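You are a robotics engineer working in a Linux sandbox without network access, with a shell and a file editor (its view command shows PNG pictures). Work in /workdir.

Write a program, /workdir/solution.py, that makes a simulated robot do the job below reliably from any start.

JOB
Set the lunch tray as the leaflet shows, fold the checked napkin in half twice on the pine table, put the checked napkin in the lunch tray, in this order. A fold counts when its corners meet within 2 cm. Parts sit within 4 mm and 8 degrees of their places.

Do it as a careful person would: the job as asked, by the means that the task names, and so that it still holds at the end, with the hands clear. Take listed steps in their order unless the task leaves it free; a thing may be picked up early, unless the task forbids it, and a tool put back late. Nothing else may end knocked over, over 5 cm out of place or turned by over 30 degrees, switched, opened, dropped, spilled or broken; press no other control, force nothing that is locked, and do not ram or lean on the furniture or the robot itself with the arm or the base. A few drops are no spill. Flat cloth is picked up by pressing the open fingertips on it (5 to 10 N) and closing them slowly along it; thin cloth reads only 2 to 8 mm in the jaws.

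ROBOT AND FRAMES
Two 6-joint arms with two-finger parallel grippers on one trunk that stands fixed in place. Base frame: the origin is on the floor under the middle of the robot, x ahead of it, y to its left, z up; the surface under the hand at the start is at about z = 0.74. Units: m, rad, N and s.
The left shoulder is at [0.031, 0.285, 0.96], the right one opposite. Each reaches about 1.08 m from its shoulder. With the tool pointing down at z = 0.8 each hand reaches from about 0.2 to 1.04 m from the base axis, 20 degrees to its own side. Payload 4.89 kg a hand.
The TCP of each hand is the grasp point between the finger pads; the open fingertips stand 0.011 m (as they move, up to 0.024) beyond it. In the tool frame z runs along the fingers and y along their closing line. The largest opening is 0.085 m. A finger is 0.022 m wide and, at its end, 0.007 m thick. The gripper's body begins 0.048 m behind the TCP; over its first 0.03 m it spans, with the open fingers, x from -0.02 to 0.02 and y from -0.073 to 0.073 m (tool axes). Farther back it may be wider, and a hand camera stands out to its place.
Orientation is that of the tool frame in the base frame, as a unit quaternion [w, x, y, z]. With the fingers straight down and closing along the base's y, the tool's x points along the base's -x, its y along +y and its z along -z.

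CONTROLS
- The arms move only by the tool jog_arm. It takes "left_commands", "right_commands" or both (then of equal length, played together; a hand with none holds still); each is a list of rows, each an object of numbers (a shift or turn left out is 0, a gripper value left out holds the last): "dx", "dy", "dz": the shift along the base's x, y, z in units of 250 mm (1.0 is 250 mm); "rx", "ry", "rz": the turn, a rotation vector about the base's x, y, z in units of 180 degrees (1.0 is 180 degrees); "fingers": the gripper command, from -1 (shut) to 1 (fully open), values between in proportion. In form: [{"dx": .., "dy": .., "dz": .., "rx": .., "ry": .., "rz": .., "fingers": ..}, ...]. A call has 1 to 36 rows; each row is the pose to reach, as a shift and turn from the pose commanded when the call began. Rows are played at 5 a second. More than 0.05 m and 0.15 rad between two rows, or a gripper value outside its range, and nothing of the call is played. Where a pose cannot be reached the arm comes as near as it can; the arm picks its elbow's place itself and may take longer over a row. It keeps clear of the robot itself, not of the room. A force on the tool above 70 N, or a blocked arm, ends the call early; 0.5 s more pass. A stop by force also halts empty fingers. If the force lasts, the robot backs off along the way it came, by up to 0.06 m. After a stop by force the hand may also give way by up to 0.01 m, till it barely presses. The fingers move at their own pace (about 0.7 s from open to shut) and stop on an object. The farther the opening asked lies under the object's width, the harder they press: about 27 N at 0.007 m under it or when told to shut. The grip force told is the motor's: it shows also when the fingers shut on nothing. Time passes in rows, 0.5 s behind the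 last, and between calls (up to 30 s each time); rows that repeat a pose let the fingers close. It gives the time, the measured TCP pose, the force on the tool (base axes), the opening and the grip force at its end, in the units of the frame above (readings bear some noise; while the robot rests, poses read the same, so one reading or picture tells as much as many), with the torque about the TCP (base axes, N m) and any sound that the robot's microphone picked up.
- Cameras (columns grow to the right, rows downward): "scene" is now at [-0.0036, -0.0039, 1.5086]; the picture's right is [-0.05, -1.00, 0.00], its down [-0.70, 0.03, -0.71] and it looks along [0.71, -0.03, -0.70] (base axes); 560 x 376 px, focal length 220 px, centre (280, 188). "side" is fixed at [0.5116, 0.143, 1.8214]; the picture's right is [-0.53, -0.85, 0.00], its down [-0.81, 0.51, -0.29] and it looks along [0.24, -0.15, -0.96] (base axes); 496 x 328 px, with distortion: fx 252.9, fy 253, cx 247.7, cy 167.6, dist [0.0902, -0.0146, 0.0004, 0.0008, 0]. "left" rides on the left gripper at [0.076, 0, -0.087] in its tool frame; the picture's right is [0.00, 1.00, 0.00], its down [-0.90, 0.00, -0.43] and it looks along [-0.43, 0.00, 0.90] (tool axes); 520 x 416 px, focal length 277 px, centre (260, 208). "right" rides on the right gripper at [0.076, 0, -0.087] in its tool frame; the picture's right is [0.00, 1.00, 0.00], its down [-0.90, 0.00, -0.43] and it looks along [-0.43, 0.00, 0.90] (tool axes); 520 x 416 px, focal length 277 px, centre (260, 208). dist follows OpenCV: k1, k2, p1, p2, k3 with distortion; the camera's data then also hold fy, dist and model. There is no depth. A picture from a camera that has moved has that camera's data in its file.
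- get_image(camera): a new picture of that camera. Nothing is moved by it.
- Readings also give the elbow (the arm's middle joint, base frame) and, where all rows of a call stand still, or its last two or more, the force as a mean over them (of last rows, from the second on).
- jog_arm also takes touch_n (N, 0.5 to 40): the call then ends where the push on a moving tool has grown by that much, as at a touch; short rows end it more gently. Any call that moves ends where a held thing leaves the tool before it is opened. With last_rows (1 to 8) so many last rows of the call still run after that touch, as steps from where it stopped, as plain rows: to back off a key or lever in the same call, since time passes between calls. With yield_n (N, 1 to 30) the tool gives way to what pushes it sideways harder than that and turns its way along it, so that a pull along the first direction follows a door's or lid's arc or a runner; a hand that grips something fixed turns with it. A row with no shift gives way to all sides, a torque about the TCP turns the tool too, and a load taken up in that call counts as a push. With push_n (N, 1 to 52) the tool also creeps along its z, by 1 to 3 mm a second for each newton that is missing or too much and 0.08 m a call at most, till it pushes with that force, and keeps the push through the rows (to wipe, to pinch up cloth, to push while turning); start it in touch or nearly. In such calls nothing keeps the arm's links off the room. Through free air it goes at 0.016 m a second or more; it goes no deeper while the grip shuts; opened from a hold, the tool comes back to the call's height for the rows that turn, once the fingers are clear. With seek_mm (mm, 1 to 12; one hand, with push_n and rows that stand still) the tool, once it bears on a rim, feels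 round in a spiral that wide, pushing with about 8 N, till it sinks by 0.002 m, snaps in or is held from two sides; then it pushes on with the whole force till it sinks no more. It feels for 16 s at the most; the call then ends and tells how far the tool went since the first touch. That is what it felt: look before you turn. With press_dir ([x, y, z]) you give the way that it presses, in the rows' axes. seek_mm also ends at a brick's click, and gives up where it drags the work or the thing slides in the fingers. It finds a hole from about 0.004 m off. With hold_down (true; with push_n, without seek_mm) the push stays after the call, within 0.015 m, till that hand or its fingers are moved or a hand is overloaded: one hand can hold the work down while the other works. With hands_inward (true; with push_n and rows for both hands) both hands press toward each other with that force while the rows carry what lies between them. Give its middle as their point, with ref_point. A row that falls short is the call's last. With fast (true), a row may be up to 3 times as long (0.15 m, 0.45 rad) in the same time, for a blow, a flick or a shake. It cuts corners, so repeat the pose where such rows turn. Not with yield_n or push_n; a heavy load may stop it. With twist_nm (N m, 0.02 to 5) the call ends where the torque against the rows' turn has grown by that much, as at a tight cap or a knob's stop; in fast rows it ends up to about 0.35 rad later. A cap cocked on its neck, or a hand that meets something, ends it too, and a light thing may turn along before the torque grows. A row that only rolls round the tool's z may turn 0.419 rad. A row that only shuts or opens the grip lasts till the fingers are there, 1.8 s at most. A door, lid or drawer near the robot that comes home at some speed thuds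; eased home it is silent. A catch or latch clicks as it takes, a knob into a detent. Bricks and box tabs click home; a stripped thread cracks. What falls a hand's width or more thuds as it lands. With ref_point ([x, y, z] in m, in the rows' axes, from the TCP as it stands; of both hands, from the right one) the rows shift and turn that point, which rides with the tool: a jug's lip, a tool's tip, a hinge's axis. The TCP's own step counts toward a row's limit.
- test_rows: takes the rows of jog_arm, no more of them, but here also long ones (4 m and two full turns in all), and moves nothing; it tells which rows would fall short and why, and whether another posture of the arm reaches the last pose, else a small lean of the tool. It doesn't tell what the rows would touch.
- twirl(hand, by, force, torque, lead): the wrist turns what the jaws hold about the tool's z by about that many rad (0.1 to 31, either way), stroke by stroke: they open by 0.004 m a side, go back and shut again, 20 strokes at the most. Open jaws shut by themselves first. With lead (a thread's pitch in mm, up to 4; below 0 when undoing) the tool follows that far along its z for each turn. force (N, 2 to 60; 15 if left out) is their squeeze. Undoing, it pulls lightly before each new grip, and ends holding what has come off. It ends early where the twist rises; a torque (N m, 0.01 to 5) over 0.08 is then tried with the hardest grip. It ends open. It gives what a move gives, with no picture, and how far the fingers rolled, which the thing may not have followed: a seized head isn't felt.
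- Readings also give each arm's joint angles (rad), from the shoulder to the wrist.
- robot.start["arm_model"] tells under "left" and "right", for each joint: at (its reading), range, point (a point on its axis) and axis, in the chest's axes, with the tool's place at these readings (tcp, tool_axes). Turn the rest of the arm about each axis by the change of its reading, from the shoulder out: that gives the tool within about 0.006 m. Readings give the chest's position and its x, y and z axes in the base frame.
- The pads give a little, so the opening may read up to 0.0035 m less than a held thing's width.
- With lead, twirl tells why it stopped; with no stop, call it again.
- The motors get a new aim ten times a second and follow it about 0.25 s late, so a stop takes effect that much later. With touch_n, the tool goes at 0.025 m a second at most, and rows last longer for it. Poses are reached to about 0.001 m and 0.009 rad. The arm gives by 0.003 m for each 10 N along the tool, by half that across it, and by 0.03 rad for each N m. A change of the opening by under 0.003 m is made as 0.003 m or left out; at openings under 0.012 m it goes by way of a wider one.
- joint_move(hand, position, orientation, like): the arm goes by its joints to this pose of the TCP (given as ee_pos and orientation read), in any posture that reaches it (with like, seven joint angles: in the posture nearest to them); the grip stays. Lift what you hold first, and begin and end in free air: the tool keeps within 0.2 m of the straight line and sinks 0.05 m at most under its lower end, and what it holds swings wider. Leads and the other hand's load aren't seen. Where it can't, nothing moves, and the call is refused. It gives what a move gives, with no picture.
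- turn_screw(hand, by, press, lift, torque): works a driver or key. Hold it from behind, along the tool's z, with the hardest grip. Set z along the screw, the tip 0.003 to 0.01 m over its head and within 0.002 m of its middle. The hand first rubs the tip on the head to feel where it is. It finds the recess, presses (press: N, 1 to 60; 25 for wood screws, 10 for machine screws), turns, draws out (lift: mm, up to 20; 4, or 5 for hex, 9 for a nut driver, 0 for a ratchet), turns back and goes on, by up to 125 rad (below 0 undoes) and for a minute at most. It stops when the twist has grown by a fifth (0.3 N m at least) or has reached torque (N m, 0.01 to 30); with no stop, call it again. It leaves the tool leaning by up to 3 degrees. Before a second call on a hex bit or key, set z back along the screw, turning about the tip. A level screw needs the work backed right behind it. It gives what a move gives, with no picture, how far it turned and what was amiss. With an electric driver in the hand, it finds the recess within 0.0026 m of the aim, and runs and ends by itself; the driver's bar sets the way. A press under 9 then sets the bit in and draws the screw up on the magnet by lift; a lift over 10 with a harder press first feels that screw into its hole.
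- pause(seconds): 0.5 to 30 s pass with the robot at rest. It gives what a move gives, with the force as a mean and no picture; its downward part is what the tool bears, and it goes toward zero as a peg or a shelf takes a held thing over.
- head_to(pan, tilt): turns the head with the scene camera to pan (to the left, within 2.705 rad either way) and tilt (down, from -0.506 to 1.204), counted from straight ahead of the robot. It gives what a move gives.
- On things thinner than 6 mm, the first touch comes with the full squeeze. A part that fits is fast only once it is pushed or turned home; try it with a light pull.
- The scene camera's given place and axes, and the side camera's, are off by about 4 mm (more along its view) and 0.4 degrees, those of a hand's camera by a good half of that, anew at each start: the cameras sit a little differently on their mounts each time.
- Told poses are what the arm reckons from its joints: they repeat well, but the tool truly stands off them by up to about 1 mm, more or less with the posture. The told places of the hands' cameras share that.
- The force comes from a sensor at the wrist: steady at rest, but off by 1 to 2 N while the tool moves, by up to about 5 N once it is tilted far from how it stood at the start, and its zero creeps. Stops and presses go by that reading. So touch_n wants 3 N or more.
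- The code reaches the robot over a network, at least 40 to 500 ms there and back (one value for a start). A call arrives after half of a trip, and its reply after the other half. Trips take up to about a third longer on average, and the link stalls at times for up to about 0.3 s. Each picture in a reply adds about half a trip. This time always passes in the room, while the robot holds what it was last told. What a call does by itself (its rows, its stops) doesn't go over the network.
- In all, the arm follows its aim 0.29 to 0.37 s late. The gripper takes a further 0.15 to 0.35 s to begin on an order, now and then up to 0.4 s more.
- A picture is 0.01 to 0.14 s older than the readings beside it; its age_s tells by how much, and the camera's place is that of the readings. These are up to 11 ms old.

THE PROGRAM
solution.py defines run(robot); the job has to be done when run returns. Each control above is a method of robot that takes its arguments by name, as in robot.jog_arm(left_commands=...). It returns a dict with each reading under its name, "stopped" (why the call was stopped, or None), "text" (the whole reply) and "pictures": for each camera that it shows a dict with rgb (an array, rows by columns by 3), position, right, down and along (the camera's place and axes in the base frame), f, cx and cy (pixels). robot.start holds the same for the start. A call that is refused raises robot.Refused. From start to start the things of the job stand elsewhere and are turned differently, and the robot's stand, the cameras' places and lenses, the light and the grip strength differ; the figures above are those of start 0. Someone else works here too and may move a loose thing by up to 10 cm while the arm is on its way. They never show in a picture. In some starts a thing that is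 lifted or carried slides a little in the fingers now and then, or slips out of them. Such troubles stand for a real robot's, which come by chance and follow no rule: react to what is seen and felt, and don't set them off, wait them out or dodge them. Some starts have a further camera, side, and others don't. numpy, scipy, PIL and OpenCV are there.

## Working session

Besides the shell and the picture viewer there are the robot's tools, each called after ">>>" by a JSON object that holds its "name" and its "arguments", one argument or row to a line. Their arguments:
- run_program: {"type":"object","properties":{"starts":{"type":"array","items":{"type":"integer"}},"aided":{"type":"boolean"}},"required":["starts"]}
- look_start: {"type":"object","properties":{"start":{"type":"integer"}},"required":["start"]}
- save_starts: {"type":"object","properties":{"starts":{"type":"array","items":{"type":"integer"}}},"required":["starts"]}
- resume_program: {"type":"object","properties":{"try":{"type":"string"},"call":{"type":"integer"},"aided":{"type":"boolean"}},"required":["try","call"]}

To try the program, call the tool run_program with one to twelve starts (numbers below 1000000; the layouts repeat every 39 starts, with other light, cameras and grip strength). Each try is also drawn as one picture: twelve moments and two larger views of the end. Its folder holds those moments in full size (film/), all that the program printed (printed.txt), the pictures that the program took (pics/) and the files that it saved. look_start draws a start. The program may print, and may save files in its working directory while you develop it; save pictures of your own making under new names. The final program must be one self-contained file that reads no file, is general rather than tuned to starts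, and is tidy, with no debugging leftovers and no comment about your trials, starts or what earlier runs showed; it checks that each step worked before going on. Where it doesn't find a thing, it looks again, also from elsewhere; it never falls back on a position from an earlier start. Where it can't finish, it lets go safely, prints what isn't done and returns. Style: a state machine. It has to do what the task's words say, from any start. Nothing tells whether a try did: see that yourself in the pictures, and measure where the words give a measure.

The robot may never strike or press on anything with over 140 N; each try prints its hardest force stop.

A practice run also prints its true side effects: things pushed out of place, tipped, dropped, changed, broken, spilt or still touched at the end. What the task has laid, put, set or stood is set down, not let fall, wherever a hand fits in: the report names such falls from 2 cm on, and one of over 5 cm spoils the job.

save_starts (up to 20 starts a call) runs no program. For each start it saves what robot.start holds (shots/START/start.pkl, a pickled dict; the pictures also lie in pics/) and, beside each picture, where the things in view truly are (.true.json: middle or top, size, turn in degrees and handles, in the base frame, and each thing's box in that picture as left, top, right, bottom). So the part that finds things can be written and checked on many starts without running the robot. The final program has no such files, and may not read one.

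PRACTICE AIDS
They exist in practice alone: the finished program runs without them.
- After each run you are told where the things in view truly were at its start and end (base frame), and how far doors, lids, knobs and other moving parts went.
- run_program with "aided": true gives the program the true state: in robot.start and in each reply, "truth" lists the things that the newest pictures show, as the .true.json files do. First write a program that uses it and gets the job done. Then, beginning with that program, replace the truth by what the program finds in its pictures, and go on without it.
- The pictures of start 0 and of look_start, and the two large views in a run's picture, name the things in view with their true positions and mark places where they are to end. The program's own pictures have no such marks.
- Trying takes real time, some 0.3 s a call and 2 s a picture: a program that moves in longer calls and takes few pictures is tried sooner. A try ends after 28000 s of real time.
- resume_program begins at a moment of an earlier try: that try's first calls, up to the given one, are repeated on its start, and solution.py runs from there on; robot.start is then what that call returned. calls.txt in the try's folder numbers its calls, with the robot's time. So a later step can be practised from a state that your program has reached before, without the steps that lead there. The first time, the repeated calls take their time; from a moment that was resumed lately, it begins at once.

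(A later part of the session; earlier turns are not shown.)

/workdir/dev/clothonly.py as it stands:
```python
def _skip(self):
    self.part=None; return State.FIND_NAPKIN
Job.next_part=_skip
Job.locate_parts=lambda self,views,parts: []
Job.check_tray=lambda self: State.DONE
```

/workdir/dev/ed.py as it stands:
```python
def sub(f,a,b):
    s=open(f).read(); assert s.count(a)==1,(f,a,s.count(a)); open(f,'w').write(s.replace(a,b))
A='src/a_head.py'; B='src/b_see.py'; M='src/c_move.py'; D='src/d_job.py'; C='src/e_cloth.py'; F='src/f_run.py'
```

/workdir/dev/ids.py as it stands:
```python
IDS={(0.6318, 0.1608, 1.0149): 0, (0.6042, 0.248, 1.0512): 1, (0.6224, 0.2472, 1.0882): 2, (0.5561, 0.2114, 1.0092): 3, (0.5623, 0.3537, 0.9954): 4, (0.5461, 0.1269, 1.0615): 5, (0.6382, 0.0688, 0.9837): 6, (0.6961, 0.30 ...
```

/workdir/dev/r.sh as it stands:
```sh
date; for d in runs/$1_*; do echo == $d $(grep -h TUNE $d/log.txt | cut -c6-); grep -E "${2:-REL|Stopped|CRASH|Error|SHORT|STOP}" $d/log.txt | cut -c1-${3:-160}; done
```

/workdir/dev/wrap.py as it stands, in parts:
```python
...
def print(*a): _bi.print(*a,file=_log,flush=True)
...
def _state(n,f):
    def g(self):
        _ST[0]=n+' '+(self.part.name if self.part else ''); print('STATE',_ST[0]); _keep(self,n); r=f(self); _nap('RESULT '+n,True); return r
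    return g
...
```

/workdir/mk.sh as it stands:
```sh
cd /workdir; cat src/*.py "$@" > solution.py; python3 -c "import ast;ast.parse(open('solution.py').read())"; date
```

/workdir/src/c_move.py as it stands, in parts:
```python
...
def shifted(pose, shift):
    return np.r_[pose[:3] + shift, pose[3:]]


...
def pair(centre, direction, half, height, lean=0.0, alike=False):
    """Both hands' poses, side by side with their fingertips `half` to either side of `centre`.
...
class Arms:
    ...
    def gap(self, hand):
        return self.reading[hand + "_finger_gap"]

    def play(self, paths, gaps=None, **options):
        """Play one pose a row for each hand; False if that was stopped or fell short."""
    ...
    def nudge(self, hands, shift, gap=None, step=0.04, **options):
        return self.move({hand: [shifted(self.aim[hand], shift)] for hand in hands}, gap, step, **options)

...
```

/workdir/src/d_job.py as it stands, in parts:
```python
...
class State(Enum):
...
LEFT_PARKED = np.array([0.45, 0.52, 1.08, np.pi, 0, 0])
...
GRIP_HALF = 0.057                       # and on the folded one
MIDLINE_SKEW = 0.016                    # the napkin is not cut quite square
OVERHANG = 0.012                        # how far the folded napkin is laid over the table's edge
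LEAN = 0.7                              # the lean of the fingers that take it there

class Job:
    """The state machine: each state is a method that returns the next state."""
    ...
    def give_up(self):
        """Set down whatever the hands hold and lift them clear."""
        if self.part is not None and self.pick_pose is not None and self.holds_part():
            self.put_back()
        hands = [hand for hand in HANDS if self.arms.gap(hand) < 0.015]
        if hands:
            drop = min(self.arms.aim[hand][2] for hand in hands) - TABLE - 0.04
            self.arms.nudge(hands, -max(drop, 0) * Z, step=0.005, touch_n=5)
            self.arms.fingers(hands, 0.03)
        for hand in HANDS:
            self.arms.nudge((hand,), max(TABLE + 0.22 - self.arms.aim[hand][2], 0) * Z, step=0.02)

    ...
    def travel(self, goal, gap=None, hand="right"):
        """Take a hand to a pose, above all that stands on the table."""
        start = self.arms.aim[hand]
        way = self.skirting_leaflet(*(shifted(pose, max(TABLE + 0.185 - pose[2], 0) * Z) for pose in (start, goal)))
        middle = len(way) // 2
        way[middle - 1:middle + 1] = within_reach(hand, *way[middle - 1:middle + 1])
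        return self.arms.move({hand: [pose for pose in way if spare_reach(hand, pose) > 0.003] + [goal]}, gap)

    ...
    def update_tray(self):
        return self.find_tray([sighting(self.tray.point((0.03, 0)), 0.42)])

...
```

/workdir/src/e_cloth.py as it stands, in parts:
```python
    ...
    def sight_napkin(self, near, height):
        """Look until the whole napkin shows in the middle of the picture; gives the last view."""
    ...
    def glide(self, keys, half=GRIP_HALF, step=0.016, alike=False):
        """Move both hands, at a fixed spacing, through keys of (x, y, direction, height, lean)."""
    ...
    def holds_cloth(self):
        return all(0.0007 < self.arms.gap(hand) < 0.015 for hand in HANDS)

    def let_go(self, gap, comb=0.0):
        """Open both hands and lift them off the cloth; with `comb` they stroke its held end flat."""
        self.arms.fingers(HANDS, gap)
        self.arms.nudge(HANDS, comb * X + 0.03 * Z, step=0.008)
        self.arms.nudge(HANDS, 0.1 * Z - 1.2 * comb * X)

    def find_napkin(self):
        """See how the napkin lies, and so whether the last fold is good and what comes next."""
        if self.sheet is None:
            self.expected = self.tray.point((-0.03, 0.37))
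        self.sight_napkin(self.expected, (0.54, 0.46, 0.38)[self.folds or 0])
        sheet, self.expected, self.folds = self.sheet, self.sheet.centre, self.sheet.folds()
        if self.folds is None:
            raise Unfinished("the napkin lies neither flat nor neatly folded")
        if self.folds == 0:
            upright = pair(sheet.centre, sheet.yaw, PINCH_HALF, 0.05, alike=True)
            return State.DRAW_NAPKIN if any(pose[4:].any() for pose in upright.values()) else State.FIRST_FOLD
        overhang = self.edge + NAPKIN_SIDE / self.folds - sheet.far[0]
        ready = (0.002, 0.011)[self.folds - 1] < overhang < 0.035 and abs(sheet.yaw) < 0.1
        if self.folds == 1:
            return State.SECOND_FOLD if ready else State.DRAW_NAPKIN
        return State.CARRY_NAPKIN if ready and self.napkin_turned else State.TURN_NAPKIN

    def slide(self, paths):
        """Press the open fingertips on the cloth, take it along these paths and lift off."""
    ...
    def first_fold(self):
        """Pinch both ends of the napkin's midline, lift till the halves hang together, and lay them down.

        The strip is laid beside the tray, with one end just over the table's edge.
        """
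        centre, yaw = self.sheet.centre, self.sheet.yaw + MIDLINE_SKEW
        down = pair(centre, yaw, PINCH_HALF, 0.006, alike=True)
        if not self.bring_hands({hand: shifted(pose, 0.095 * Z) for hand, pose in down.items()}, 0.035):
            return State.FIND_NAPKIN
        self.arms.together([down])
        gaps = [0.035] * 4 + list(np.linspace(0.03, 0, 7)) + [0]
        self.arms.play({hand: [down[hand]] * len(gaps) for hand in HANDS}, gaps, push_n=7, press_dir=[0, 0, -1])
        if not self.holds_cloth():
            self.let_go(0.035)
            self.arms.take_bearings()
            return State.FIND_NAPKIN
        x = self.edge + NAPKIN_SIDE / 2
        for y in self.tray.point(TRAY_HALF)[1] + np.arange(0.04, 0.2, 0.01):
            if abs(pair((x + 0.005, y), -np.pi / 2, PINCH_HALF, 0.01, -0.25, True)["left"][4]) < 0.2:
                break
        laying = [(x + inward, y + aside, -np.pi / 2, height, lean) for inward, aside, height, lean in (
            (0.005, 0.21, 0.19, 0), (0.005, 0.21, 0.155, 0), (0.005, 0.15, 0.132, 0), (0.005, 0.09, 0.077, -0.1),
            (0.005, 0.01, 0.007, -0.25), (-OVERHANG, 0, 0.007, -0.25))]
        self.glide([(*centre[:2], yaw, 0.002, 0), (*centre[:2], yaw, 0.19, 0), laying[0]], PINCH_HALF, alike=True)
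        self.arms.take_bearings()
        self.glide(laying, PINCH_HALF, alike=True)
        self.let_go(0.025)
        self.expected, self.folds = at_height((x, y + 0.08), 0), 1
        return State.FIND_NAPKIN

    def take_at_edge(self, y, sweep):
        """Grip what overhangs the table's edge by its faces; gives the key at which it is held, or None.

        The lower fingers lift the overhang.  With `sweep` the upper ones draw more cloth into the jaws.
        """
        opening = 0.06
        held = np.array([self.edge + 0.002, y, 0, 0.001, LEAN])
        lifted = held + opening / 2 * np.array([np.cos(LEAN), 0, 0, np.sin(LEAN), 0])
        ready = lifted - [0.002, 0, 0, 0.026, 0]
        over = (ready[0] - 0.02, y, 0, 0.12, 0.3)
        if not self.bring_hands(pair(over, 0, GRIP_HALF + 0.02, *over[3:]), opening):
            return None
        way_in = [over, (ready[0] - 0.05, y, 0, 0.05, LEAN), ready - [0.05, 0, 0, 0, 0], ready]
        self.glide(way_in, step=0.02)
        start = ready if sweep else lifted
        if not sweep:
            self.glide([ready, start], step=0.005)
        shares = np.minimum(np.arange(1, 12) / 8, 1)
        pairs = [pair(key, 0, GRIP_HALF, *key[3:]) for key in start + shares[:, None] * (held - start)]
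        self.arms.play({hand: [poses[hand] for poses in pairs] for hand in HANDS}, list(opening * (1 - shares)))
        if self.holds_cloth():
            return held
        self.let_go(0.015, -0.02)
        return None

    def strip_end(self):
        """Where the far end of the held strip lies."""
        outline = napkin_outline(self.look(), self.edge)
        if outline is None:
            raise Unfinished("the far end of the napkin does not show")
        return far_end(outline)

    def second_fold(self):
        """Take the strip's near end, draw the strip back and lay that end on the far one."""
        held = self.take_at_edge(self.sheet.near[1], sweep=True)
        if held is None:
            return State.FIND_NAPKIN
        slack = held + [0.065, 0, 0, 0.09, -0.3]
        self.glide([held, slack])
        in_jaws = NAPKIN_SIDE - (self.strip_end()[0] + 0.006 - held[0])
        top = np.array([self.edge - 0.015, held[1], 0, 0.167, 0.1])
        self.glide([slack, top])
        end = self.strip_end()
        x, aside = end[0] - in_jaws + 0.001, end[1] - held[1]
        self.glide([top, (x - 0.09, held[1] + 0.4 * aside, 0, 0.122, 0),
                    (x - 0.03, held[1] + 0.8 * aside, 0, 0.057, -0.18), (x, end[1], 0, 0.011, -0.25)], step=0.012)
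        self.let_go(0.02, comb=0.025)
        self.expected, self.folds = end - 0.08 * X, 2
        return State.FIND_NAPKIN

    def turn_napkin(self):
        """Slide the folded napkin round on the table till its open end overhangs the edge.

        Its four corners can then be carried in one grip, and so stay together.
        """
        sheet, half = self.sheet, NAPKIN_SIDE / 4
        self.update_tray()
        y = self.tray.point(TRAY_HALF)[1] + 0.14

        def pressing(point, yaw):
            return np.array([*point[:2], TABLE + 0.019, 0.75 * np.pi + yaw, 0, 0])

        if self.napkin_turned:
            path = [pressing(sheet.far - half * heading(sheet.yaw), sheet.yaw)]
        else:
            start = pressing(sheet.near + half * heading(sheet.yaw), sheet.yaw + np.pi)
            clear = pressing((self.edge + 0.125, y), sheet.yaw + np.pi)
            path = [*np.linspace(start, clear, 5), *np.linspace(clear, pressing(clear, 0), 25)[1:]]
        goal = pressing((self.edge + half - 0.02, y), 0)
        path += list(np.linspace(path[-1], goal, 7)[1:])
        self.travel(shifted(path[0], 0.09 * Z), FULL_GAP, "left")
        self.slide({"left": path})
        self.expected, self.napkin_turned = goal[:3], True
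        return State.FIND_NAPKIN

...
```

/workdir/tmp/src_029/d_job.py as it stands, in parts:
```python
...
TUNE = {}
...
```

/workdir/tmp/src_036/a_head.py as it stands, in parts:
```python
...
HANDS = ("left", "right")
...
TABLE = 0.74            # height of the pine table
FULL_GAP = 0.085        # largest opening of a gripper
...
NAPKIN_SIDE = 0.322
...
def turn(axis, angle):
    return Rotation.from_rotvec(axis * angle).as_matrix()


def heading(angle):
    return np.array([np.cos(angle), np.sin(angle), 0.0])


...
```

```bash
cd /workdir && python3 - <<'E'
import sys; sys.path.insert(0,'dev')
from ed import *
sub(D,"MIDLINE_SKEW = 0.016                    # the napkin is not cut quite square\n","")
sub(C,"        centre, yaw = self.sheet.centre, self.sheet.yaw + MIDLINE_SKEW\n","        centre, yaw = self.sheet.centre - 0.002 * heading(self.sheet.yaw), self.sheet.yaw\n")
sub(C,"""        overhang = self.edge + NAPKIN_SIDE / self.folds - sheet.far[0]
        ready = (0.002, 0.011)[self.folds - 1] < overhang < 0.035 and abs(sheet.yaw) < 0.1
""","""        overhang = self.edge + NAPKIN_SIDE / self.folds - sheet.corners[2:, 0].max()
        ready = (0.0, 0.015)[self.folds - 1] < overhang < 0.03 and abs(sheet.yaw) < 0.1
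""")
sub(C,"""        if self.napkin_turned:
            path = [pressing(sheet.far - half * heading(sheet.yaw), sheet.yaw)]
        else:
            start = pressing(sheet.near + half * heading(sheet.yaw), sheet.yaw + np.pi)
""","""        if self.napkin_turned:
            path = [pressing(sheet.corners[2] - turn(Z, sheet.yaw) @ [half, -half, 0], sheet.yaw)]
        else:
            start = pressing(sheet.corners[3] - turn(Z, sheet.yaw) @ [half, half, 0], sheet.yaw + np.pi)
""")
sub(C,"goal = pressing((self.edge + half - 0.02, y), 0)","goal = pressing((self.edge + half - 0.024, y - 0.03), 0)")
sub(C,"(ready[0] - 0.05, y, 0, 0.05, LEAN), ready - [0.05, 0, 0, 0, 0], ready]","(ready[0] - 0.042, y, 0, 0.05, LEAN), ready - [0.042, 0, 0, 0, 0], ready]")
E
cat > dev/exp21.py <<'E'

def _rel(tag,x=None):
    x=TRUTH['pine table_top']['top'][0]-0.36 if x is None else x
    C=(np.array(TRUTH['checked napkin']['own_corners'])*1000).round().astype(int)
    print('REL',tag,' '.join('(%d %d %d)'%(c[0]-1000*x,c[1]-C[0,1],c[2]-740) for c in C),'=%d'%max(np.linalg.norm(p-q) for p in C for q in C))
_carry=Job.carry_napkin
def _cn(self):
    if not TUNE.get('todo'): return _carry(self)
    extra,sweep=TUNE['todo'].pop(0)
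    self.update_tray()
    if extra:
        p=np.array([*(self.sheet.far-0.08*X)[:2],TABLE+0.019,0.75*np.pi,0,0])
        self.travel(shifted(p,0.09*Z),FULL_GAP,'left'); self.slide({'left':list(np.linspace(p,shifted(p,-extra*X),4))})
        self.travel(LEFT_PARKED,FULL_GAP,'left'); self.sight_napkin(self.sheet.centre,0.38)
    _rel('before %s %s'%(extra,sweep))
    held=self.take_at_edge(self.sheet.near[1],sweep)
    _rel('held %.1f %.1f'%(1000*self.arms.gap('left'),1000*self.arms.gap('right')))
    up=held+[0.0,0,0,0.07,-0.2]
    self.glide([held,up]); _rel('up'); self.glide([up,held+[0,0,0,0.01,-0.2]]); self.let_go(0.02,comb=-0.018); _rel('back')
    return State.FIND_NAPKIN
Job.carry_napkin=_state('CARRY_NAPKIN',_cn)
exec(open('/workdir/dev/ids.py').read()) if False else None
E
cat dev/ids.py >> dev/exp21.py; sed -i '/^exec(open/d' dev/exp21.py; cat >> dev/exp21.py <<'E'
VARIANTS={9:dict(todo=[(0.006,False),(0.012,False)]),26:dict(todo=[(0.006,True),(0.012,True)]),30:dict(todo=[(-0.008,False),(-0.013,False)]),8:dict(todo=[(-0.008,True),(-0.013,True)])}
E
sh mk.sh dev/wrap.py dev/clothonly.py dev/exp21.py
```

```text
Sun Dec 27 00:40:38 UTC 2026
```

>>> {"name": "run_program", "arguments": {
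  "starts": [9,26,30,8],
  "aided": true
}}

```text
start 9: the program ran to its end; ended at 239 s after 81 calls; force stops 0; side effects: none; picture: runs/042_start9/film.png
truly, at the start (base frame, m): olive jar middle [0.665, -0.434, 0.766], turned 159.0 degrees; tiramisu jar middle [0.646, -0.243, 0.771], turned -2.0 degrees; small glass middle [0.723, -0.342, 0.777], turned 23.0 degrees; lemonade bottle middle [0.862, -0.354, 0.809], turned -94.0 degrees; salt cellar middle [0.936, -0.471, 0.768], turned -146.0 degrees; pepper pot middle [0.649, -0.147, 0.768], turned -162.0 degrees; checked napkin middle [0.773, 0.223, 0.74], its own corners [[0.61, 0.392, 0.741], [0.605, 0.07, 0.741], [0.928, 0.059, 0.741], [0.932, 0.382, 0.741]], 100% lying open; pine table top [0.942, 0.08, 0.74], turned -90.0 degrees; lunch tray top [0.813, -0.123, 0.746], turned -90.0 degrees; lunch tray middle [0.844, -0.145, 0.754], turned -90.0 degrees
truly, at the end (base frame, m): olive jar middle [0.665, -0.434, 0.766], turned 159.0 degrees; tiramisu jar middle [0.646, -0.243, 0.771], turned -2.0 degrees; small glass middle [0.723, -0.342, 0.777], turned 23.0 degrees; lemonade bottle middle [0.862, -0.354, 0.809], turned -94.0 degrees; salt cellar middle [0.936, -0.471, 0.768], turned -146.0 degrees; pepper pot middle [0.649, -0.147, 0.768], turned -162.0 degrees; checked napkin middle [0.6, 0.103, 0.729], its own corners [[0.571, 0.026, 0.668], [0.567, 0.036, 0.685], [0.559, 0.029, 0.686], [0.58, 0.028, 0.672]], 18% lying open; pine table top [0.942, 0.08, 0.74], turned -90.0 degrees; lunch tray top [0.813, -0.123, 0.746], turned -90.0 degrees; lunch tray middle [0.844, -0.145, 0.754], turned -90.0 degrees

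start 26: the program ran to its end; ended at 259 s after 89 calls; force stops 0; side effects: lunch napkin on the floor; picture: runs/042_start26/film.png
truly, at the start (base frame, m): olive jar middle [0.638, -0.202, 0.766], turned 24.0 degrees; tiramisu jar middle [0.688, -0.379, 0.771], turned 71.0 degrees; small glass middle [0.737, -0.522, 0.777], turned 144.0 degrees; lemonade bottle middle [0.991, -0.396, 0.809], turned 11.0 degrees; salt cellar middle [0.668, -0.488, 0.768], turned -6.0 degrees; pepper pot middle [0.865, -0.37, 0.768], turned 49.0 degrees; checked napkin middle [0.815, 0.164, 0.74], its own corners [[0.669, 0.35, 0.741], [0.633, 0.029, 0.741], [0.953, -0.014, 0.741], [0.989, 0.307, 0.741]], 100% lying open; pine table top [0.942, 0.03, 0.74], turned -90.0 degrees; lunch tray top [0.813, -0.173, 0.746], turned -90.0 degrees; lunch tray middle [0.844, -0.195, 0.754], turned -90.0 degrees
truly, at the end (base frame, m): olive jar middle [0.638, -0.202, 0.766], turned 24.0 degrees; tiramisu jar middle [0.688, -0.379, 0.771], turned 71.0 degrees; small glass middle [0.737, -0.522, 0.777], turned 144.0 degrees; lemonade bottle middle [0.991, -0.396, 0.809], turned 11.0 degrees; salt cellar middle [0.668, -0.488, 0.768], turned -6.0 degrees; pepper pot middle [0.865, -0.37, 0.768], turned 49.0 degrees; checked napkin middle [0.617, 0.087, 0.014], its own corners [[0.638, -0.007, 0.001], [0.653, 0.009, 0.004], [0.587, -0.015, 0.001], [0.723, 0.048, 0.005]], 23% lying open; pine table top [0.942, 0.03, 0.74], turned -90.0 degrees; lunch tray top [0.813, -0.173, 0.746], turned -90.0 degrees

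start 30: the program ran to its end; ended at 392 s after 145 calls; force stops 0; side effects: none; picture: runs/042_start30/film.png
truly, at the start (base frame, m): olive jar middle [0.607, -0.153, 0.766], turned -106.0 degrees; tiramisu jar middle [0.584, -0.238, 0.771], turned 163.0 degrees; small glass middle [0.678, -0.473, 0.777], turned -105.0 degrees; lemonade bottle middle [0.818, -0.486, 0.809], turned 110.0 degrees; salt cellar middle [0.626, -0.371, 0.768], turned 4.0 degrees; pepper pot middle [0.908, -0.375, 0.768], turned 63.0 degrees; checked napkin middle [0.769, 0.175, 0.74], its own corners [[0.546, 0.252, 0.741], [0.688, -0.038, 0.741], [0.981, 0.099, 0.741], [0.838, 0.389, 0.741]], 100% lying open; pine table top [0.892, 0.03, 0.74], turned -90.0 degrees; lunch tray top [0.763, -0.173, 0.746], turned -90.0 degrees; lunch tray middle [0.794, -0.195, 0.754], turned -90.0 degrees
truly, at the end (base frame, m): olive jar middle [0.607, -0.153, 0.766], turned -106.0 degrees; tiramisu jar middle [0.584, -0.238, 0.771], turned 163.0 degrees; small glass middle [0.678, -0.473, 0.777], turned -105.0 degrees; lemonade bottle middle [0.818, -0.486, 0.809], turned 110.0 degrees; salt cellar middle [0.626, -0.371, 0.768], turned 4.0 degrees; pepper pot middle [0.908, -0.375, 0.768], turned 63.0 degrees; checked napkin middle [0.75, -0.172, 0.75], its own corners [[0.669, -0.252, 0.747], [0.671, -0.25, 0.751], [0.679, -0.254, 0.752], [0.681, -0.245, 0.747]], 26% lying open; pine table top [0.892, 0.03, 0.74], turned -90.0 degrees; lunch tray top [0.763, -0.173, 0.746], turned -90.0 degrees; lunch tray middle [0.794, -0.195, 0.754], turned -90.0 degrees

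start 8: the program ran to its end; ended at 257 s after 99 calls; force stops 0; side effects: lunch napkin on the floor; picture: runs/042_start8/film.png
truly, at the start (base frame, m): olive jar middle [0.845, -0.286, 0.766], turned 148.0 degrees; tiramisu jar middle [0.658, -0.001, 0.771], turned -97.0 degrees; small glass middle [0.692, -0.254, 0.777], turned 95.0 degrees; lemonade bottle middle [0.729, -0.342, 0.809], turned -99.0 degrees; salt cellar middle [0.943, -0.252, 0.768], turned -84.0 degrees; pepper pot middle [0.605, -0.19, 0.768], turned 132.0 degrees; checked napkin middle [0.783, 0.3, 0.74], its own corners [[0.617, 0.468, 0.741], [0.617, 0.145, 0.741], [0.939, 0.139, 0.741], [0.939, 0.462, 0.741]], 100% lying open; pine table top [0.942, 0.18, 0.74], turned -90.0 degrees; lunch tray top [0.813, -0.023, 0.746], turned -90.0 degrees; lunch tray middle [0.844, -0.045, 0.754], turned -90.0 degrees
truly, at the end (base frame, m): olive jar middle [0.845, -0.286, 0.766], turned 148.0 degrees; tiramisu jar middle [0.658, -0.001, 0.771], turned -97.0 degrees; small glass middle [0.692, -0.254, 0.777], turned 95.0 degrees; lemonade bottle middle [0.729, -0.342, 0.809], turned -99.0 degrees; salt cellar middle [0.943, -0.252, 0.768], turned -84.0 degrees; pepper pot middle [0.605, -0.19, 0.768], turned 132.0 degrees; checked napkin middle [0.578, 0.164, 0.018], its own corners [[0.613, 0.152, 0.003], [0.589, 0.143, 0.001], [0.577, 0.136, 0.001], [0.603, 0.145, 0.001]], 18% lying open; pine table top [0.942, 0.18, 0.74], turned -90.0 degrees; lunch tray top [0.813, -0.023, 0.746], turned -90.0 degrees
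```

```bash
cd /workdir && python3 dev/rel.py 042 | cut -c1-260; sh dev/r.sh 042
```

```text
042_26 {'todo': [(0.006, True), (0.012, True)]} n1n2nUnCn
     F n-17,-22 0-3(8 5) 1-2(5 -6) g35/32 |S x162 (2 -8)(-15 -6)(-6 -5) z17 =22 |T x-20 (-2 7)(12 7)(6 5) z17 =21 g77/35 |C x26 (21 31)(-23 16)(8 10) z-289 =135
      !! Stopped: the napkin was not found.  Not done: stand the olive jar in its pocket; stand the tiramisu jar in its pocket; stand the small glass in its pocket; stand the lemo
042_30 {'todo': [(-0.008, False), (-0.013, False)]} n1n2nUnCnUnCnUnCCk
     F n-3,-13 0-3(11 6) 1-2(10 2) g48/29 |S x177 (2 -5)(4 -6)(-9 -6) z3 =13 |T x-17 (-2 5)(-5 5)(9 6) z2 =14 g35/35 |C x-14 (-3 1)(-10 -2)(0 9) z-31 =22 |T x-25 (1 3)(5 0)(7 10) z-5 =15 g35/35 |C x-19 (-3 2)(-8 -1)(7 8) z-41 =18 |T x-27 (4 2)(6 0)(15 8) z-4 =
042_8 {'todo': [(-0.008, True), (-0.013, True)]} nDn1n2nUnCn
     F n-7,-14 0-3(8 8) 1-2(7 2) g30/30 |S x174 (0 -3)(-1 -4)(-5 -10) z4 =11 |T x-22 (0 3)(0 4)(5 9) z1 =10 g46/42 |C x26 (-21 -11)(-32 -18)(-8 -12) z-739 =37
      !! Stopped: the napkin was not found.  Not done: stand the olive jar in its pocket; stand the tiramisu jar in its pocket; stand the small glass in its pocket; stand the lemo
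042_9 {'todo': [(0.006, False), (0.012, False)]} n1n2nUnCn
     F n-11,-17 0-3(5 3) 1-2(6 -8) g28/32 |S x172 (0 -11)(0 -4)(-4 -3) z4 =11 |T x-25 (0 11)(0 4)(4 2) z-3 =11 g60/112 |C x-12 (-3 10)(-11 3)(9 2) z-54 =24
      !! Stopped: the napkin lies neither flat nor neatly folded.  Not done: stand the olive jar in its pocket; stand the tiramisu jar in its pocket; stand the small glass in its 
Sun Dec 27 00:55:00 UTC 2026
== runs/042_start26 {'todo': [(0.006, True), (0.012, True)]}
REL before 0.006 True (-25 0 -4) (-27 7 -4) (-18 7 14) (-19 5 -3) =20
REL held 7.7 3.5 (-15 0 23) (-20 13 28) (-12 1 24) (-13 2 19) =15
REL up (-11 0 94) (-15 13 100) (-9 1 94) (-10 3 91) =14
REL back (26 0 -324) (47 31 -422) (3 16 -414) (34 10 -289) =135
Stopped: the napkin was not found.  Not done: stand the olive jar in its pocket; stand the tiramisu jar in its pocket; stand the small glass in its pocket; stan
== runs/042_start30 {'todo': [(-0.008, False), (-0.013, False)]}
REL before -0.008 False (-10 0 2) (-12 4 2) (-14 5 3) (-1 5 1) =13
REL held 3.5 3.5 (-7 0 13) (-10 6 17) (-9 6 22) (0 6 2) =21
REL up (-5 0 81) (-7 5 87) (-6 6 90) (-28 43 -12) =110
REL back (-14 0 -50) (-17 1 -40) (-24 -2 -31) (-14 9 -38) =21
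REL before -0.013 False (-20 0 -3) (-15 3 1) (-11 0 3) (-9 10 0) =15
REL held 3.5 3.5 (-14 0 23) (-11 3 21) (-8 0 20) (-4 9 11) =18
REL up (-10 0 93) (-8 3 90) (-5 0 88) (-3 8 79) =17
REL back (-19 0 -54) (-22 2 -47) (-27 -1 -41) (-12 8 -43) =17
== runs/042_start8 {'todo': [(-0.008, True), (-0.013, True)]}
REL before -0.008 True (-15 0 2) (-15 3 2) (-14 4 4) (-10 9 0) =10
REL held 4.6 4.2 (-17 0 27) (-19 3 30) (-19 4 31) (-12 9 20) =13
REL up (-12 0 98) (-14 3 101) (-13 3 102) (-8 8 90) =13
REL back (26 0 -740) (5 -11 -740) (-6 -18 -740) (18 -12 -739) =36
Stopped: the napkin was not found.  Not done: stand the olive jar in its pocket; stand the tiramisu jar in its pocket; stand the small glass in its pocket; stan
== runs/042_start9 {'todo': [(0.006, False), (0.012, False)]}
REL before 0.006 False (-25 0 -18) (-24 11 -18) (-26 5 -17) (-22 3 -18) =11
REL held 6.0 11.2 (-18 0 -8) (-3 9 1) (-4 1 0) (-10 7 -25) =27
REL up (-27 0 -11) (-2 -59 71) (-4 -68 71) (-12 9 -20) =119
REL back (-12 0 -72) (-15 10 -55) (-23 3 -54) (-3 2 -68) =24
Stopped: the napkin lies neither flat nor neatly folded.  Not done: stand the olive jar in its pocket; stand the tiramisu jar in its pocket; stand the small gla
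```

```bash
cd /workdir && python3 - <<'E'
import sys; sys.path.insert(0,'dev')
from ed import *
sub(D,"OVERHANG = 0.012                        # how far the folded napkin is laid over the table's edge\n","MIDLINE_SKEW = 0.016                    # the napkin is not cut quite square\nOVERHANG = 0.012                        # how far the once folded napkin is laid over the table's edge\n")
sub(C,"        centre, yaw = self.sheet.centre - 0.002 * heading(self.sheet.yaw), self.sheet.yaw\n","        centre, yaw = self.sheet.centre, self.sheet.yaw + MIDLINE_SKEW\n")
sub(C,"ready = (0.0, 0.015)[self.folds - 1] < overhang < 0.03 and","ready = (0.0, 0.017)[self.folds - 1] < overhang < 0.027 and")
sub(C,"self.edge + half - 0.024","self.edge + half - 0.023")
sub(C,"x, aside = end[0] - in_jaws + 0.001, end[1] - held[1]","x, aside = end[0] - in_jaws - 0.002, end[1] + 0.002 - held[1]")
sub(C,"(x, end[1], 0, 0.011, -0.25)], step=0.012)","(x, held[1] + aside, 0, 0.011, -0.25)],\n                   step=0.012)")
s=open(C).read()
a=s.index("        shares = np.minimum(np.arange(1, 12) / 8, 1)"); b=s.index("    def strip_end")
s=s[:a]+'''        shares = np.minimum(np.arange(1, 12) / 8, 1)
        pairs = [pair(key, 0, GRIP_HALF, *key[3:]) for key in start + shares[:, None] * (held - start)]
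        paths, gaps = {hand: [poses[hand] for poses in pairs] for hand in HANDS}, list(opening * (1 - shares))
        self.arms.play(paths, gaps)
        if self.holds_cloth():
            return held
        self.arms.play({hand: path[::-1] for hand, path in paths.items()}, gaps[::-1])
        self.glide([start, *way_in[::-1]], step=0.01)
        return None

'''+s[b:]
open(C,'w').write(s)
sub(D,"""        if hands:
            drop =""","""        if hands:
            inward = self.edge + 0.15 - min(self.arms.aim[hand][0] for hand in hands)
            if inward > 0:
                self.arms.nudge(hands, inward * X + 0.05 * Z, step=0.015)
            drop =""")
E
sh mk.sh dev/wrap.py
```

```text
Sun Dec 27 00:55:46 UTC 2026
```

>>> {"name": "run_program", "arguments": {
  "starts": [2016,2017,2018,2019,2020,2021,2022,2023,2024,2025,2026,2027],
  "aided": true
}}

```text
start 2016: the program ran to its end; ended at 460 s after 172 calls; force stops 0; side effects: none; picture: runs/043_start2016/film.png
truly, at the start (base frame, m): olive jar middle [0.713, -0.114, 0.766], turned -164.0 degrees; tiramisu jar middle [0.698, -0.016, 0.771], turned 145.0 degrees; small glass middle [0.697, -0.239, 0.777], turned 32.0 degrees; lemonade bottle middle [0.846, -0.501, 0.809], turned -114.0 degrees; salt cellar middle [0.976, -0.33, 0.768], turned 97.0 degrees; pepper pot middle [0.869, -0.357, 0.768], turned 64.0 degrees; checked napkin middle [0.845, 0.234, 0.74], its own corners [[0.68, 0.401, 0.741], [0.679, 0.078, 0.741], [1.002, 0.072, 0.741], [1.002, 0.395, 0.741]], 100% lying open; pine table top [0.992, 0.08, 0.74], turned -90.0 degrees; lunch tray top [0.863, -0.123, 0.746], turned -90.0 degrees; lunch tray middle [0.894, -0.145, 0.754], turned -90.0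 degrees
truly, at the end (base frame, m): olive jar middle [0.999, -0.051, 0.772], turned -163.0 degrees; tiramisu jar middle [0.998, -0.112, 0.777], turned 168.0 degrees; small glass middle [0.999, -0.175, 0.783], turned 81.0 degrees; lemonade bottle middle [0.999, -0.238, 0.815], turned -95.0 degrees; salt cellar middle [0.899, -0.248, 0.774], turned 102.0 degrees; pepper pot middle [0.819, -0.248, 0.774], turned 72.0 degrees; checked napkin middle [0.861, -0.123, 0.749], its own corners [[0.779, -0.205, 0.748], [0.786, -0.204, 0.749], [0.789, -0.204, 0.75], [0.789, -0.197, 0.747]], 27% lying open; pine table top [0.992, 0.08, 0.74], turned -90.0 degrees; lunch tray top [0.863, -0.123, 0.746], turned -90.0 degrees; lunch tray middle [0.894, -0.145, 0.754], turned -90.0 degrees

start 2017: the program ran to its end; ended at 415 s after 172 calls; force stops 0; side effects: none; picture: runs/043_start2017/film.png
truly, at the start (base frame, m): olive jar middle [0.684, -0.154, 0.766], turned -79.0 degrees; tiramisu jar middle [0.688, -0.057, 0.771], turned -24.0 degrees; small glass middle [0.744, -0.418, 0.777], turned -143.0 degrees; lemonade bottle middle [0.981, -0.385, 0.809], turned 44.0 degrees; salt cellar middle [0.817, -0.462, 0.768], turned 100.0 degrees; pepper pot middle [0.714, -0.249, 0.768], turned 13.0 degrees; checked napkin middle [0.851, 0.169, 0.74], its own corners [[0.67, 0.32, 0.741], [0.699, -0.001, 0.741], [1.021, 0.022, 0.741], [0.992, 0.344, 0.741]], 100% lying open; pine table top [0.992, 0.03, 0.74], turned -90.0 degrees; lunch tray top [0.863, -0.173, 0.746], turned -90.0 degrees; lunch tray middle [0.894, -0.195, 0.754], turned -90.0 degrees
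truly, at the end (base frame, m): olive jar middle [0.999, -0.101, 0.772], turned -78.0 degrees; tiramisu jar middle [0.998, -0.162, 0.777], turned 11.0 degrees; small glass middle [1.0, -0.225, 0.783], turned -76.0 degrees; lemonade bottle middle [0.998, -0.288, 0.815], turned 50.0 degrees; salt cellar middle [0.899, -0.299, 0.774], turned 114.0 degrees; pepper pot middle [0.82, -0.299, 0.774], turned 10.0 degrees; checked napkin middle [0.861, -0.173, 0.749], its own corners [[0.78, -0.255, 0.747], [0.782, -0.252, 0.749], [0.785, -0.251, 0.75], [0.789, -0.246, 0.747]], 27% lying open; pine table top [0.992, 0.03, 0.74], turned -90.0 degrees; lunch tray top [0.863, -0.173, 0.746], turned -90.0 degrees; lunch tray middle [0.894, -0.195, 0.754], turned -90.0 degrees

start 2018: the program ran to its end; ended at 392 s after 171 calls; force stops 0; side effects: none; picture: runs/043_start2018/film.png
truly, at the start (base frame, m): olive jar middle [0.62, -0.094, 0.766], turned 97.0 degrees; tiramisu jar middle [0.655, 0.078, 0.771], turned 8.0 degrees; small glass middle [0.891, -0.256, 0.777], turned 60.0 degrees; lemonade bottle middle [0.677, -0.243, 0.809], turned -126.0 degrees; salt cellar middle [0.784, -0.227, 0.768], turned 170.0 degrees; pepper pot middle [0.752, -0.359, 0.768], turned 155.0 degrees; checked napkin middle [0.785, 0.318, 0.74], its own corners [[0.624, 0.489, 0.741], [0.616, 0.166, 0.741], [0.938, 0.152, 0.741], [0.946, 0.475, 0.741]], 100% lying open; pine table top [0.942, 0.18, 0.74], turned -90.0 degrees; lunch tray top [0.813, -0.023, 0.746], turned -90.0 degrees; lunch tray middle [0.844, -0.045, 0.754], turned -90.0 degrees
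truly, at the end (base frame, m): olive jar middle [0.949, 0.049, 0.772], turned 101.0 degrees; tiramisu jar middle [0.948, -0.012, 0.777], turned 30.0 degrees; small glass middle [0.949, -0.075, 0.783], turned 111.0 degrees; lemonade bottle middle [0.948, -0.138, 0.815], turned -120.0 degrees; salt cellar middle [0.849, -0.148, 0.774], turned 176.0 degrees; pepper pot middle [0.769, -0.149, 0.774], turned 173.0 degrees; checked napkin middle [0.812, -0.024, 0.749], its own corners [[0.733, -0.106, 0.748], [0.735, -0.104, 0.749], [0.738, -0.105, 0.75], [0.741, -0.099, 0.747]], 27% lying open; pine table top [0.942, 0.18, 0.74], turned -90.0 degrees; lunch tray top [0.813, -0.023, 0.746], turned -90.0 degrees; lunch tray middle [0.844, -0.045, 0.754], turned -90.0 degrees

start 2019: the program ran to its end; ended at 356 s after 160 calls; force stops 0; side effects: none; picture: runs/043_start2019/film.png
truly, at the start (base frame, m): olive jar middle [0.607, -0.153, 0.766], turned -106.0 degrees; tiramisu jar middle [0.584, -0.238, 0.771], turned 163.0 degrees; small glass middle [0.678, -0.473, 0.777], turned -105.0 degrees; lemonade bottle middle [0.818, -0.486, 0.809], turned 110.0 degrees; salt cellar middle [0.626, -0.371, 0.768], turned 4.0 degrees; pepper pot middle [0.908, -0.375, 0.768], turned 63.0 degrees; checked napkin middle [0.769, 0.175, 0.74], its own corners [[0.546, 0.252, 0.741], [0.688, -0.038, 0.741], [0.981, 0.099, 0.741], [0.838, 0.389, 0.741]], 100% lying open; pine table top [0.892, 0.03, 0.74], turned -90.0 degrees; lunch tray top [0.763, -0.173, 0.746], turned -90.0 degrees; lunch tray middle [0.794, -0.195, 0.754], turned -90.0 degrees
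truly, at the end (base frame, m): olive jar middle [0.899, -0.1, 0.772], turned -123.0 degrees; tiramisu jar middle [0.899, -0.161, 0.777], turned -147.0 degrees; small glass middle [0.899, -0.226, 0.783], turned -30.0 degrees; lemonade bottle middle [0.898, -0.288, 0.815], turned 125.0 degrees; salt cellar middle [0.8, -0.299, 0.774], turned 13.0 degrees; pepper pot middle [0.719, -0.299, 0.774], turned 50.0 degrees; checked napkin middle [0.76, -0.172, 0.749], its own corners [[0.677, -0.255, 0.748], [0.685, -0.253, 0.749], [0.688, -0.252, 0.75], [0.689, -0.247, 0.747]], 27% lying open; pine table top [0.892, 0.03, 0.74], turned -90.0 degrees; lunch tray top [0.763, -0.173, 0.746], turned -90.0 degrees; lunch tray middle [0.794, -0.195, 0.754], turned -90.0 degrees

start 2020: the program ran to its end; ended at 73 s after 34 calls; force stops 0; side effects: none; picture: runs/043_start2020/film.png
truly, at the start (base frame, m): olive jar middle [0.694, -0.19, 0.766], turned -62.0 degrees; tiramisu jar middle [0.695, -0.013, 0.771], turned 65.0 degrees; small glass middle [0.71, -0.345, 0.777], turned 142.0 degrees; lemonade bottle middle [0.928, -0.33, 0.809], turned 63.0 degrees; salt cellar middle [0.825, -0.319, 0.768], turned 38.0 degrees; pepper pot middle [0.794, -0.373, 0.768], turned 11.0 degrees; checked napkin middle [0.837, 0.267, 0.74], its own corners [[0.689, 0.45, 0.741], [0.657, 0.129, 0.741], [0.977, 0.09, 0.741], [1.01, 0.411, 0.741]], 100% lying open; pine table top [0.992, 0.08, 0.74], turned -90.0 degrees; lunch tray top [0.863, -0.123, 0.746], turned -90.0 degrees; lunch tray middle [0.894, -0.145, 0.754], turned -90.0 degrees
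truly, at the end (base frame, m): olive jar middle [0.706, -0.163, 0.761], turned -90.0 degrees; tiramisu jar middle [0.695, -0.013, 0.771], turned 65.0 degrees; small glass middle [0.71, -0.345, 0.777], turned 142.0 degrees; lemonade bottle middle [0.928, -0.33, 0.809], turned 63.0 degrees; salt cellar middle [0.825, -0.319, 0.768], turned 38.0 degrees; pepper pot middle [0.794, -0.373, 0.768], turned 11.0 degrees; checked napkin middle [0.837, 0.267, 0.74], its own corners [[0.689, 0.45, 0.741], [0.657, 0.129, 0.741], [0.977, 0.09, 0.741], [1.01, 0.411, 0.741]], 100% lying open; pine table top [0.992, 0.08, 0.74], turned -90.0 degrees; lunch tray top [0.863, -0.123, 0.746], turned -90.0 degrees

start 2021: the program ran to its end; ended at 374 s after 168 calls; force stops 0; side effects: none; picture: runs/043_start2021/film.png
truly, at the start (base frame, m): olive jar middle [0.532, -0.152, 0.766], turned 35.0 degrees; tiramisu jar middle [0.56, -0.057, 0.771], turned -86.0 degrees; small glass middle [0.542, -0.422, 0.777], turned -6.0 degrees; lemonade bottle middle [0.66, -0.378, 0.809], turned -22.0 degrees; salt cellar middle [0.841, -0.395, 0.768], turned -144.0 degrees; pepper pot middle [0.571, -0.243, 0.768], turned 174.0 degrees; checked napkin middle [0.711, 0.188, 0.74], its own corners [[0.609, 0.401, 0.741], [0.504, 0.096, 0.741], [0.807, -0.016, 0.741], [0.912, 0.29, 0.741]], 100% lying open; pine table top [0.842, 0.03, 0.74], turned -90.0 degrees; lunch tray top [0.713, -0.173, 0.746], turned -90.0 degrees; lunch tray middle [0.744, -0.195, 0.754], turned -90.0 degrees
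truly, at the end (base frame, m): olive jar middle [0.848, -0.101, 0.772], turned 32.0 degrees; tiramisu jar middle [0.849, -0.163, 0.777], turned -54.0 degrees; small glass middle [0.849, -0.226, 0.783], turned 63.0 degrees; lemonade bottle middle [0.847, -0.287, 0.815], turned -12.0 degrees; salt cellar middle [0.75, -0.299, 0.774], turned -138.0 degrees; pepper pot middle [0.669, -0.299, 0.774], turned 163.0 degrees; checked napkin middle [0.711, -0.173, 0.749], its own corners [[0.631, -0.254, 0.748], [0.636, -0.254, 0.749], [0.637, -0.254, 0.75], [0.642, -0.249, 0.747]], 27% lying open; pine table top [0.842, 0.03, 0.74], turned -90.0 degrees; lunch tray top [0.713, -0.173, 0.746], turned -90.0 degrees; lunch tray middle [0.744, -0.195, 0.754], turned -90.0 degrees

start 2022: the program ran to its end; ended at 370 s after 161 calls; force stops 0; side effects: none; picture: runs/043_start2022/film.png
truly, at the start (base frame, m): olive jar middle [0.61, -0.208, 0.766], turned -94.0 degrees; tiramisu jar middle [0.596, -0.09, 0.771], turned 36.0 degrees; small glass middle [0.614, -0.403, 0.777], turned 170.0 degrees; lemonade bottle middle [0.863, -0.429, 0.809], turned -166.0 degrees; salt cellar middle [0.727, -0.469, 0.768], turned -23.0 degrees; pepper pot middle [0.58, -0.27, 0.768], turned 69.0 degrees; checked napkin middle [0.769, 0.173, 0.74], its own corners [[0.619, 0.356, 0.741], [0.59, 0.034, 0.741], [0.911, -0.002, 0.741], [0.94, 0.32, 0.741]], 100% lying open; pine table top [0.892, 0.03, 0.74], turned -90.0 degrees; lunch tray top [0.763, -0.173, 0.746], turned -90.0 degrees
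truly, at the end (base frame, m): olive jar middle [0.899, -0.101, 0.772], turned -128.0 degrees; tiramisu jar middle [0.899, -0.163, 0.777], turned 72.0 degrees; small glass middle [0.899, -0.226, 0.783], turned -126.0 degrees; lemonade bottle middle [0.898, -0.29, 0.815], turned -156.0 degrees; salt cellar middle [0.8, -0.3, 0.774], turned -8.0 degrees; pepper pot middle [0.719, -0.299, 0.774], turned 62.0 degrees; checked napkin middle [0.762, -0.172, 0.749], its own corners [[0.681, -0.255, 0.748], [0.686, -0.254, 0.749], [0.689, -0.25, 0.75], [0.692, -0.25, 0.747]], 27% lying open; pine table top [0.892, 0.03, 0.74], turned -90.0 degrees; lunch tray top [0.763, -0.173, 0.746], turned -90.0 degrees; lunch tray middle [0.794, -0.195, 0.754], turned -90.0 degrees

start 2023: the program ran to its end; ended at 387 s after 173 calls; force stops 0; side effects: none; picture: runs/043_start2023/film.png
truly, at the start (base frame, m): olive jar middle [0.604, -0.337, 0.766], turned -100.0 degrees; tiramisu jar middle [0.589, 0.03, 0.771], turned 153.0 degrees; small glass middle [0.602, -0.224, 0.777], turned -168.0 degrees; lemonade bottle middle [0.82, -0.347, 0.809], turned 0.0 degrees; salt cellar middle [0.705, -0.269, 0.768], turned -109.0 degrees; pepper pot middle [0.608, -0.15, 0.768], turned -99.0 degrees; checked napkin middle [0.77, 0.262, 0.74], its own corners [[0.652, 0.467, 0.741], [0.571, 0.154, 0.741], [0.881, 0.066, 0.741], [0.963, 0.379, 0.741]], 100% lying open; pine table top [0.892, 0.13, 0.74], turned -90.0 degrees; lunch tray top [0.763, -0.073, 0.746], turned -90.0 degrees; lunch tray middle [0.794, -0.095, 0.754], turned -90.0 degrees
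truly, at the end (base frame, m): olive jar middle [0.898, -0.002, 0.772], turned -69.0 degrees; tiramisu jar middle [0.898, -0.062, 0.777], turned -180.0 degrees; small glass middle [0.899, -0.126, 0.783], turned -146.0 degrees; lemonade bottle middle [0.899, -0.189, 0.815], turned 12.0 degrees; salt cellar middle [0.8, -0.199, 0.774], turned -103.0 degrees; pepper pot middle [0.719, -0.2, 0.774], turned -104.0 degrees; checked napkin middle [0.759, -0.074, 0.75], its own corners [[0.684, -0.157, 0.748], [0.685, -0.157, 0.749], [0.687, -0.157, 0.75], [0.69, -0.149, 0.747]], 26% lying open; pine table top [0.892, 0.13, 0.74], turned -90.0 degrees; lunch tray top [0.763, -0.073, 0.746], turned -90.0 degrees; lunch tray middle [0.794, -0.095, 0.754], turned -90.0 degrees

start 2024: the program ran to its end; ended at 376 s after 172 calls; force stops 0; side effects: none; picture: runs/043_start2024/film.png
truly, at the start (base frame, m): olive jar middle [0.655, -0.331, 0.766], turned -163.0 degrees; tiramisu jar middle [0.624, -0.239, 0.771], turned -17.0 degrees; small glass middle [0.65, -0.418, 0.777], turned 71.0 degrees; lemonade bottle middle [0.936, -0.411, 0.809], turned 0.0 degrees; salt cellar middle [0.745, -0.423, 0.768], turned -155.0 degrees; pepper pot middle [0.816, -0.396, 0.768], turned -75.0 degrees; checked napkin middle [0.826, 0.21, 0.74], its own corners [[0.718, 0.42, 0.741], [0.621, 0.112, 0.741], [0.927, 0.009, 0.741], [1.024, 0.317, 0.741]], 100% lying open; pine table top [0.942, 0.03, 0.74], turned -90.0 degrees; lunch tray top [0.813, -0.173, 0.746], turned -90.0 degrees
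truly, at the end (base frame, m): olive jar middle [0.949, -0.102, 0.772], turned 151.0 degrees; tiramisu jar middle [0.949, -0.163, 0.777], turned 35.0 degrees; small glass middle [0.949, -0.225, 0.783], turned 140.0 degrees; lemonade bottle middle [0.949, -0.288, 0.815], turned 8.0 degrees; salt cellar middle [0.849, -0.299, 0.774], turned -144.0 degrees; pepper pot middle [0.769, -0.299, 0.774], turned -69.0 degrees; checked napkin middle [0.809, -0.174, 0.75], its own corners [[0.734, -0.258, 0.748], [0.736, -0.258, 0.749], [0.738, -0.258, 0.75], [0.74, -0.249, 0.747]], 26% lying open; pine table top [0.942, 0.03, 0.74], turned -90.0 degrees; lunch tray top [0.813, -0.173, 0.746], turned -90.0 degrees; lunch tray middle [0.844, -0.195, 0.754], turned -90.0 degrees

start 2025: the program ran to its end; ended at 373 s after 164 calls; force stops 0; side effects: none; picture: runs/043_start2025/film.png
truly, at the start (base frame, m): olive jar middle [0.651, -0.23, 0.766], turned -123.0 degrees; tiramisu jar middle [0.626, -0.022, 0.771], turned 142.0 degrees; small glass middle [0.901, -0.371, 0.777], turned 19.0 degrees; lemonade bottle middle [0.818, -0.357, 0.809], turned -52.0 degrees; salt cellar middle [0.624, -0.342, 0.768], turned -139.0 degrees; pepper pot middle [0.664, -0.432, 0.768], turned 36.0 degrees; checked napkin middle [0.838, 0.209, 0.74], its own corners [[0.684, 0.388, 0.741], [0.662, 0.066, 0.741], [0.984, 0.037, 0.741], [1.006, 0.359, 0.741]], 100% lying open; pine table top [0.942, 0.08, 0.74], turned -90.0 degrees; lunch tray top [0.813, -0.123, 0.746], turned -90.0 degrees; lunch tray middle [0.844, -0.145, 0.754], turned -90.0 degrees
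truly, at the end (base frame, m): olive jar middle [0.949, -0.052, 0.772], turned -163.0 degrees; tiramisu jar middle [0.949, -0.113, 0.777], turned 170.0 degrees; small glass middle [0.948, -0.177, 0.783], turned -37.0 degrees; lemonade bottle middle [0.948, -0.236, 0.815], turned -43.0 degrees; salt cellar middle [0.85, -0.25, 0.774], turned -129.0 degrees; pepper pot middle [0.77, -0.25, 0.774], turned 54.0 degrees; checked napkin middle [0.812, -0.123, 0.75], its own corners [[0.732, -0.204, 0.748], [0.739, -0.206, 0.748], [0.739, -0.205, 0.749], [0.743, -0.199, 0.747]], 27% lying open; pine table top [0.942, 0.08, 0.74], turned -90.0 degrees; lunch tray top [0.813, -0.123, 0.746], turned -90.0 degrees; lunch tray middle [0.844, -0.145, 0.754], turned -90.0 degrees

start 2026: the program ran to its end; ended at 375 s after 159 calls; force stops 0; side effects: none; picture: runs/043_start2026/film.png
truly, at the start (base frame, m): olive jar middle [0.606, -0.178, 0.766], turned -135.0 degrees; tiramisu jar middle [0.571, -0.026, 0.771], turned -90.0 degrees; small glass middle [0.651, -0.427, 0.777], turned -11.0 degrees; lemonade bottle middle [0.818, -0.455, 0.809], turned 47.0 degrees; salt cellar middle [0.576, -0.35, 0.768], turned 70.0 degrees; pepper pot middle [0.726, -0.363, 0.768], turned 39.0 degrees; checked napkin middle [0.779, 0.158, 0.74], its own corners [[0.597, 0.308, 0.741], [0.629, -0.013, 0.741], [0.951, 0.013, 0.741], [0.918, 0.335, 0.741]], 100% lying open; pine table top [0.892, 0.03, 0.74], turned -90.0 degrees; lunch tray top [0.763, -0.173, 0.746], turned -90.0 degrees; lunch tray middle [0.794, -0.195, 0.754], turned -90.0 degrees
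truly, at the end (base frame, m): olive jar middle [0.899, -0.102, 0.772], turned -132.0 degrees; tiramisu jar middle [0.898, -0.162, 0.777], turned -60.0 degrees; small glass middle [0.898, -0.226, 0.783], turned 60.0 degrees; lemonade bottle middle [0.898, -0.289, 0.815], turned 59.0 degrees; salt cellar middle [0.8, -0.299, 0.774], turned 72.0 degrees; pepper pot middle [0.719, -0.298, 0.774], turned 45.0 degrees; checked napkin middle [0.764, -0.173, 0.749], its own corners [[0.682, -0.256, 0.748], [0.688, -0.254, 0.749], [0.691, -0.253, 0.75], [0.691, -0.245, 0.747]], 27% lying open; pine table top [0.892, 0.03, 0.74], turned -90.0 degrees; lunch tray top [0.763, -0.173, 0.746], turned -90.0 degrees; lunch tray middle [0.794, -0.195, 0.754], turned -90.0 degrees

start 2027: the program ran to its end; ended at 412 s after 162 calls; force stops 0; side effects: none; picture: runs/043_start2027/film.png
truly, at the start (base frame, m): olive jar middle [0.531, -0.045, 0.766], turned 7.0 degrees; tiramisu jar middle [0.559, 0.077, 0.771], turned 177.0 degrees; small glass middle [0.57, -0.246, 0.777], turned -81.0 degrees; lemonade bottle middle [0.57, -0.33, 0.809], turned 121.0 degrees; salt cellar middle [0.686, -0.229, 0.768], turned -56.0 degrees; pepper pot middle [0.525, -0.126, 0.768], turned 15.0 degrees; checked napkin middle [0.69, 0.309, 0.74], its own corners [[0.517, 0.469, 0.741], [0.53, 0.147, 0.741], [0.853, 0.154, 0.741], [0.839, 0.477, 0.741]], 100% lying open; pine table top [0.842, 0.18, 0.74], turned -90.0 degrees; lunch tray top [0.713, -0.023, 0.746], turned -90.0 degrees; lunch tray middle [0.744, -0.045, 0.754], turned -90.0 degrees
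truly, at the end (base frame, m): olive jar middle [0.849, 0.048, 0.772], turned -7.0 degrees; tiramisu jar middle [0.848, -0.012, 0.777], turned -163.0 degrees; small glass middle [0.849, -0.076, 0.783], turned -70.0 degrees; lemonade bottle middle [0.848, -0.138, 0.815], turned 132.0 degrees; salt cellar middle [0.75, -0.149, 0.774], turned -50.0 degrees; pepper pot middle [0.67, -0.15, 0.774], turned 10.0 degrees; checked napkin middle [0.711, -0.022, 0.75], its own corners [[0.628, -0.104, 0.748], [0.634, -0.104, 0.748], [0.638, -0.102, 0.75], [0.638, -0.096, 0.747]], 27% lying open; pine table top [0.842, 0.18, 0.74], turned -90.0 degrees; lunch tray top [0.713, -0.023, 0.746], turned -90.0 degrees; lunch tray middle [0.744, -0.045, 0.754], turned -90.0 degrees
```

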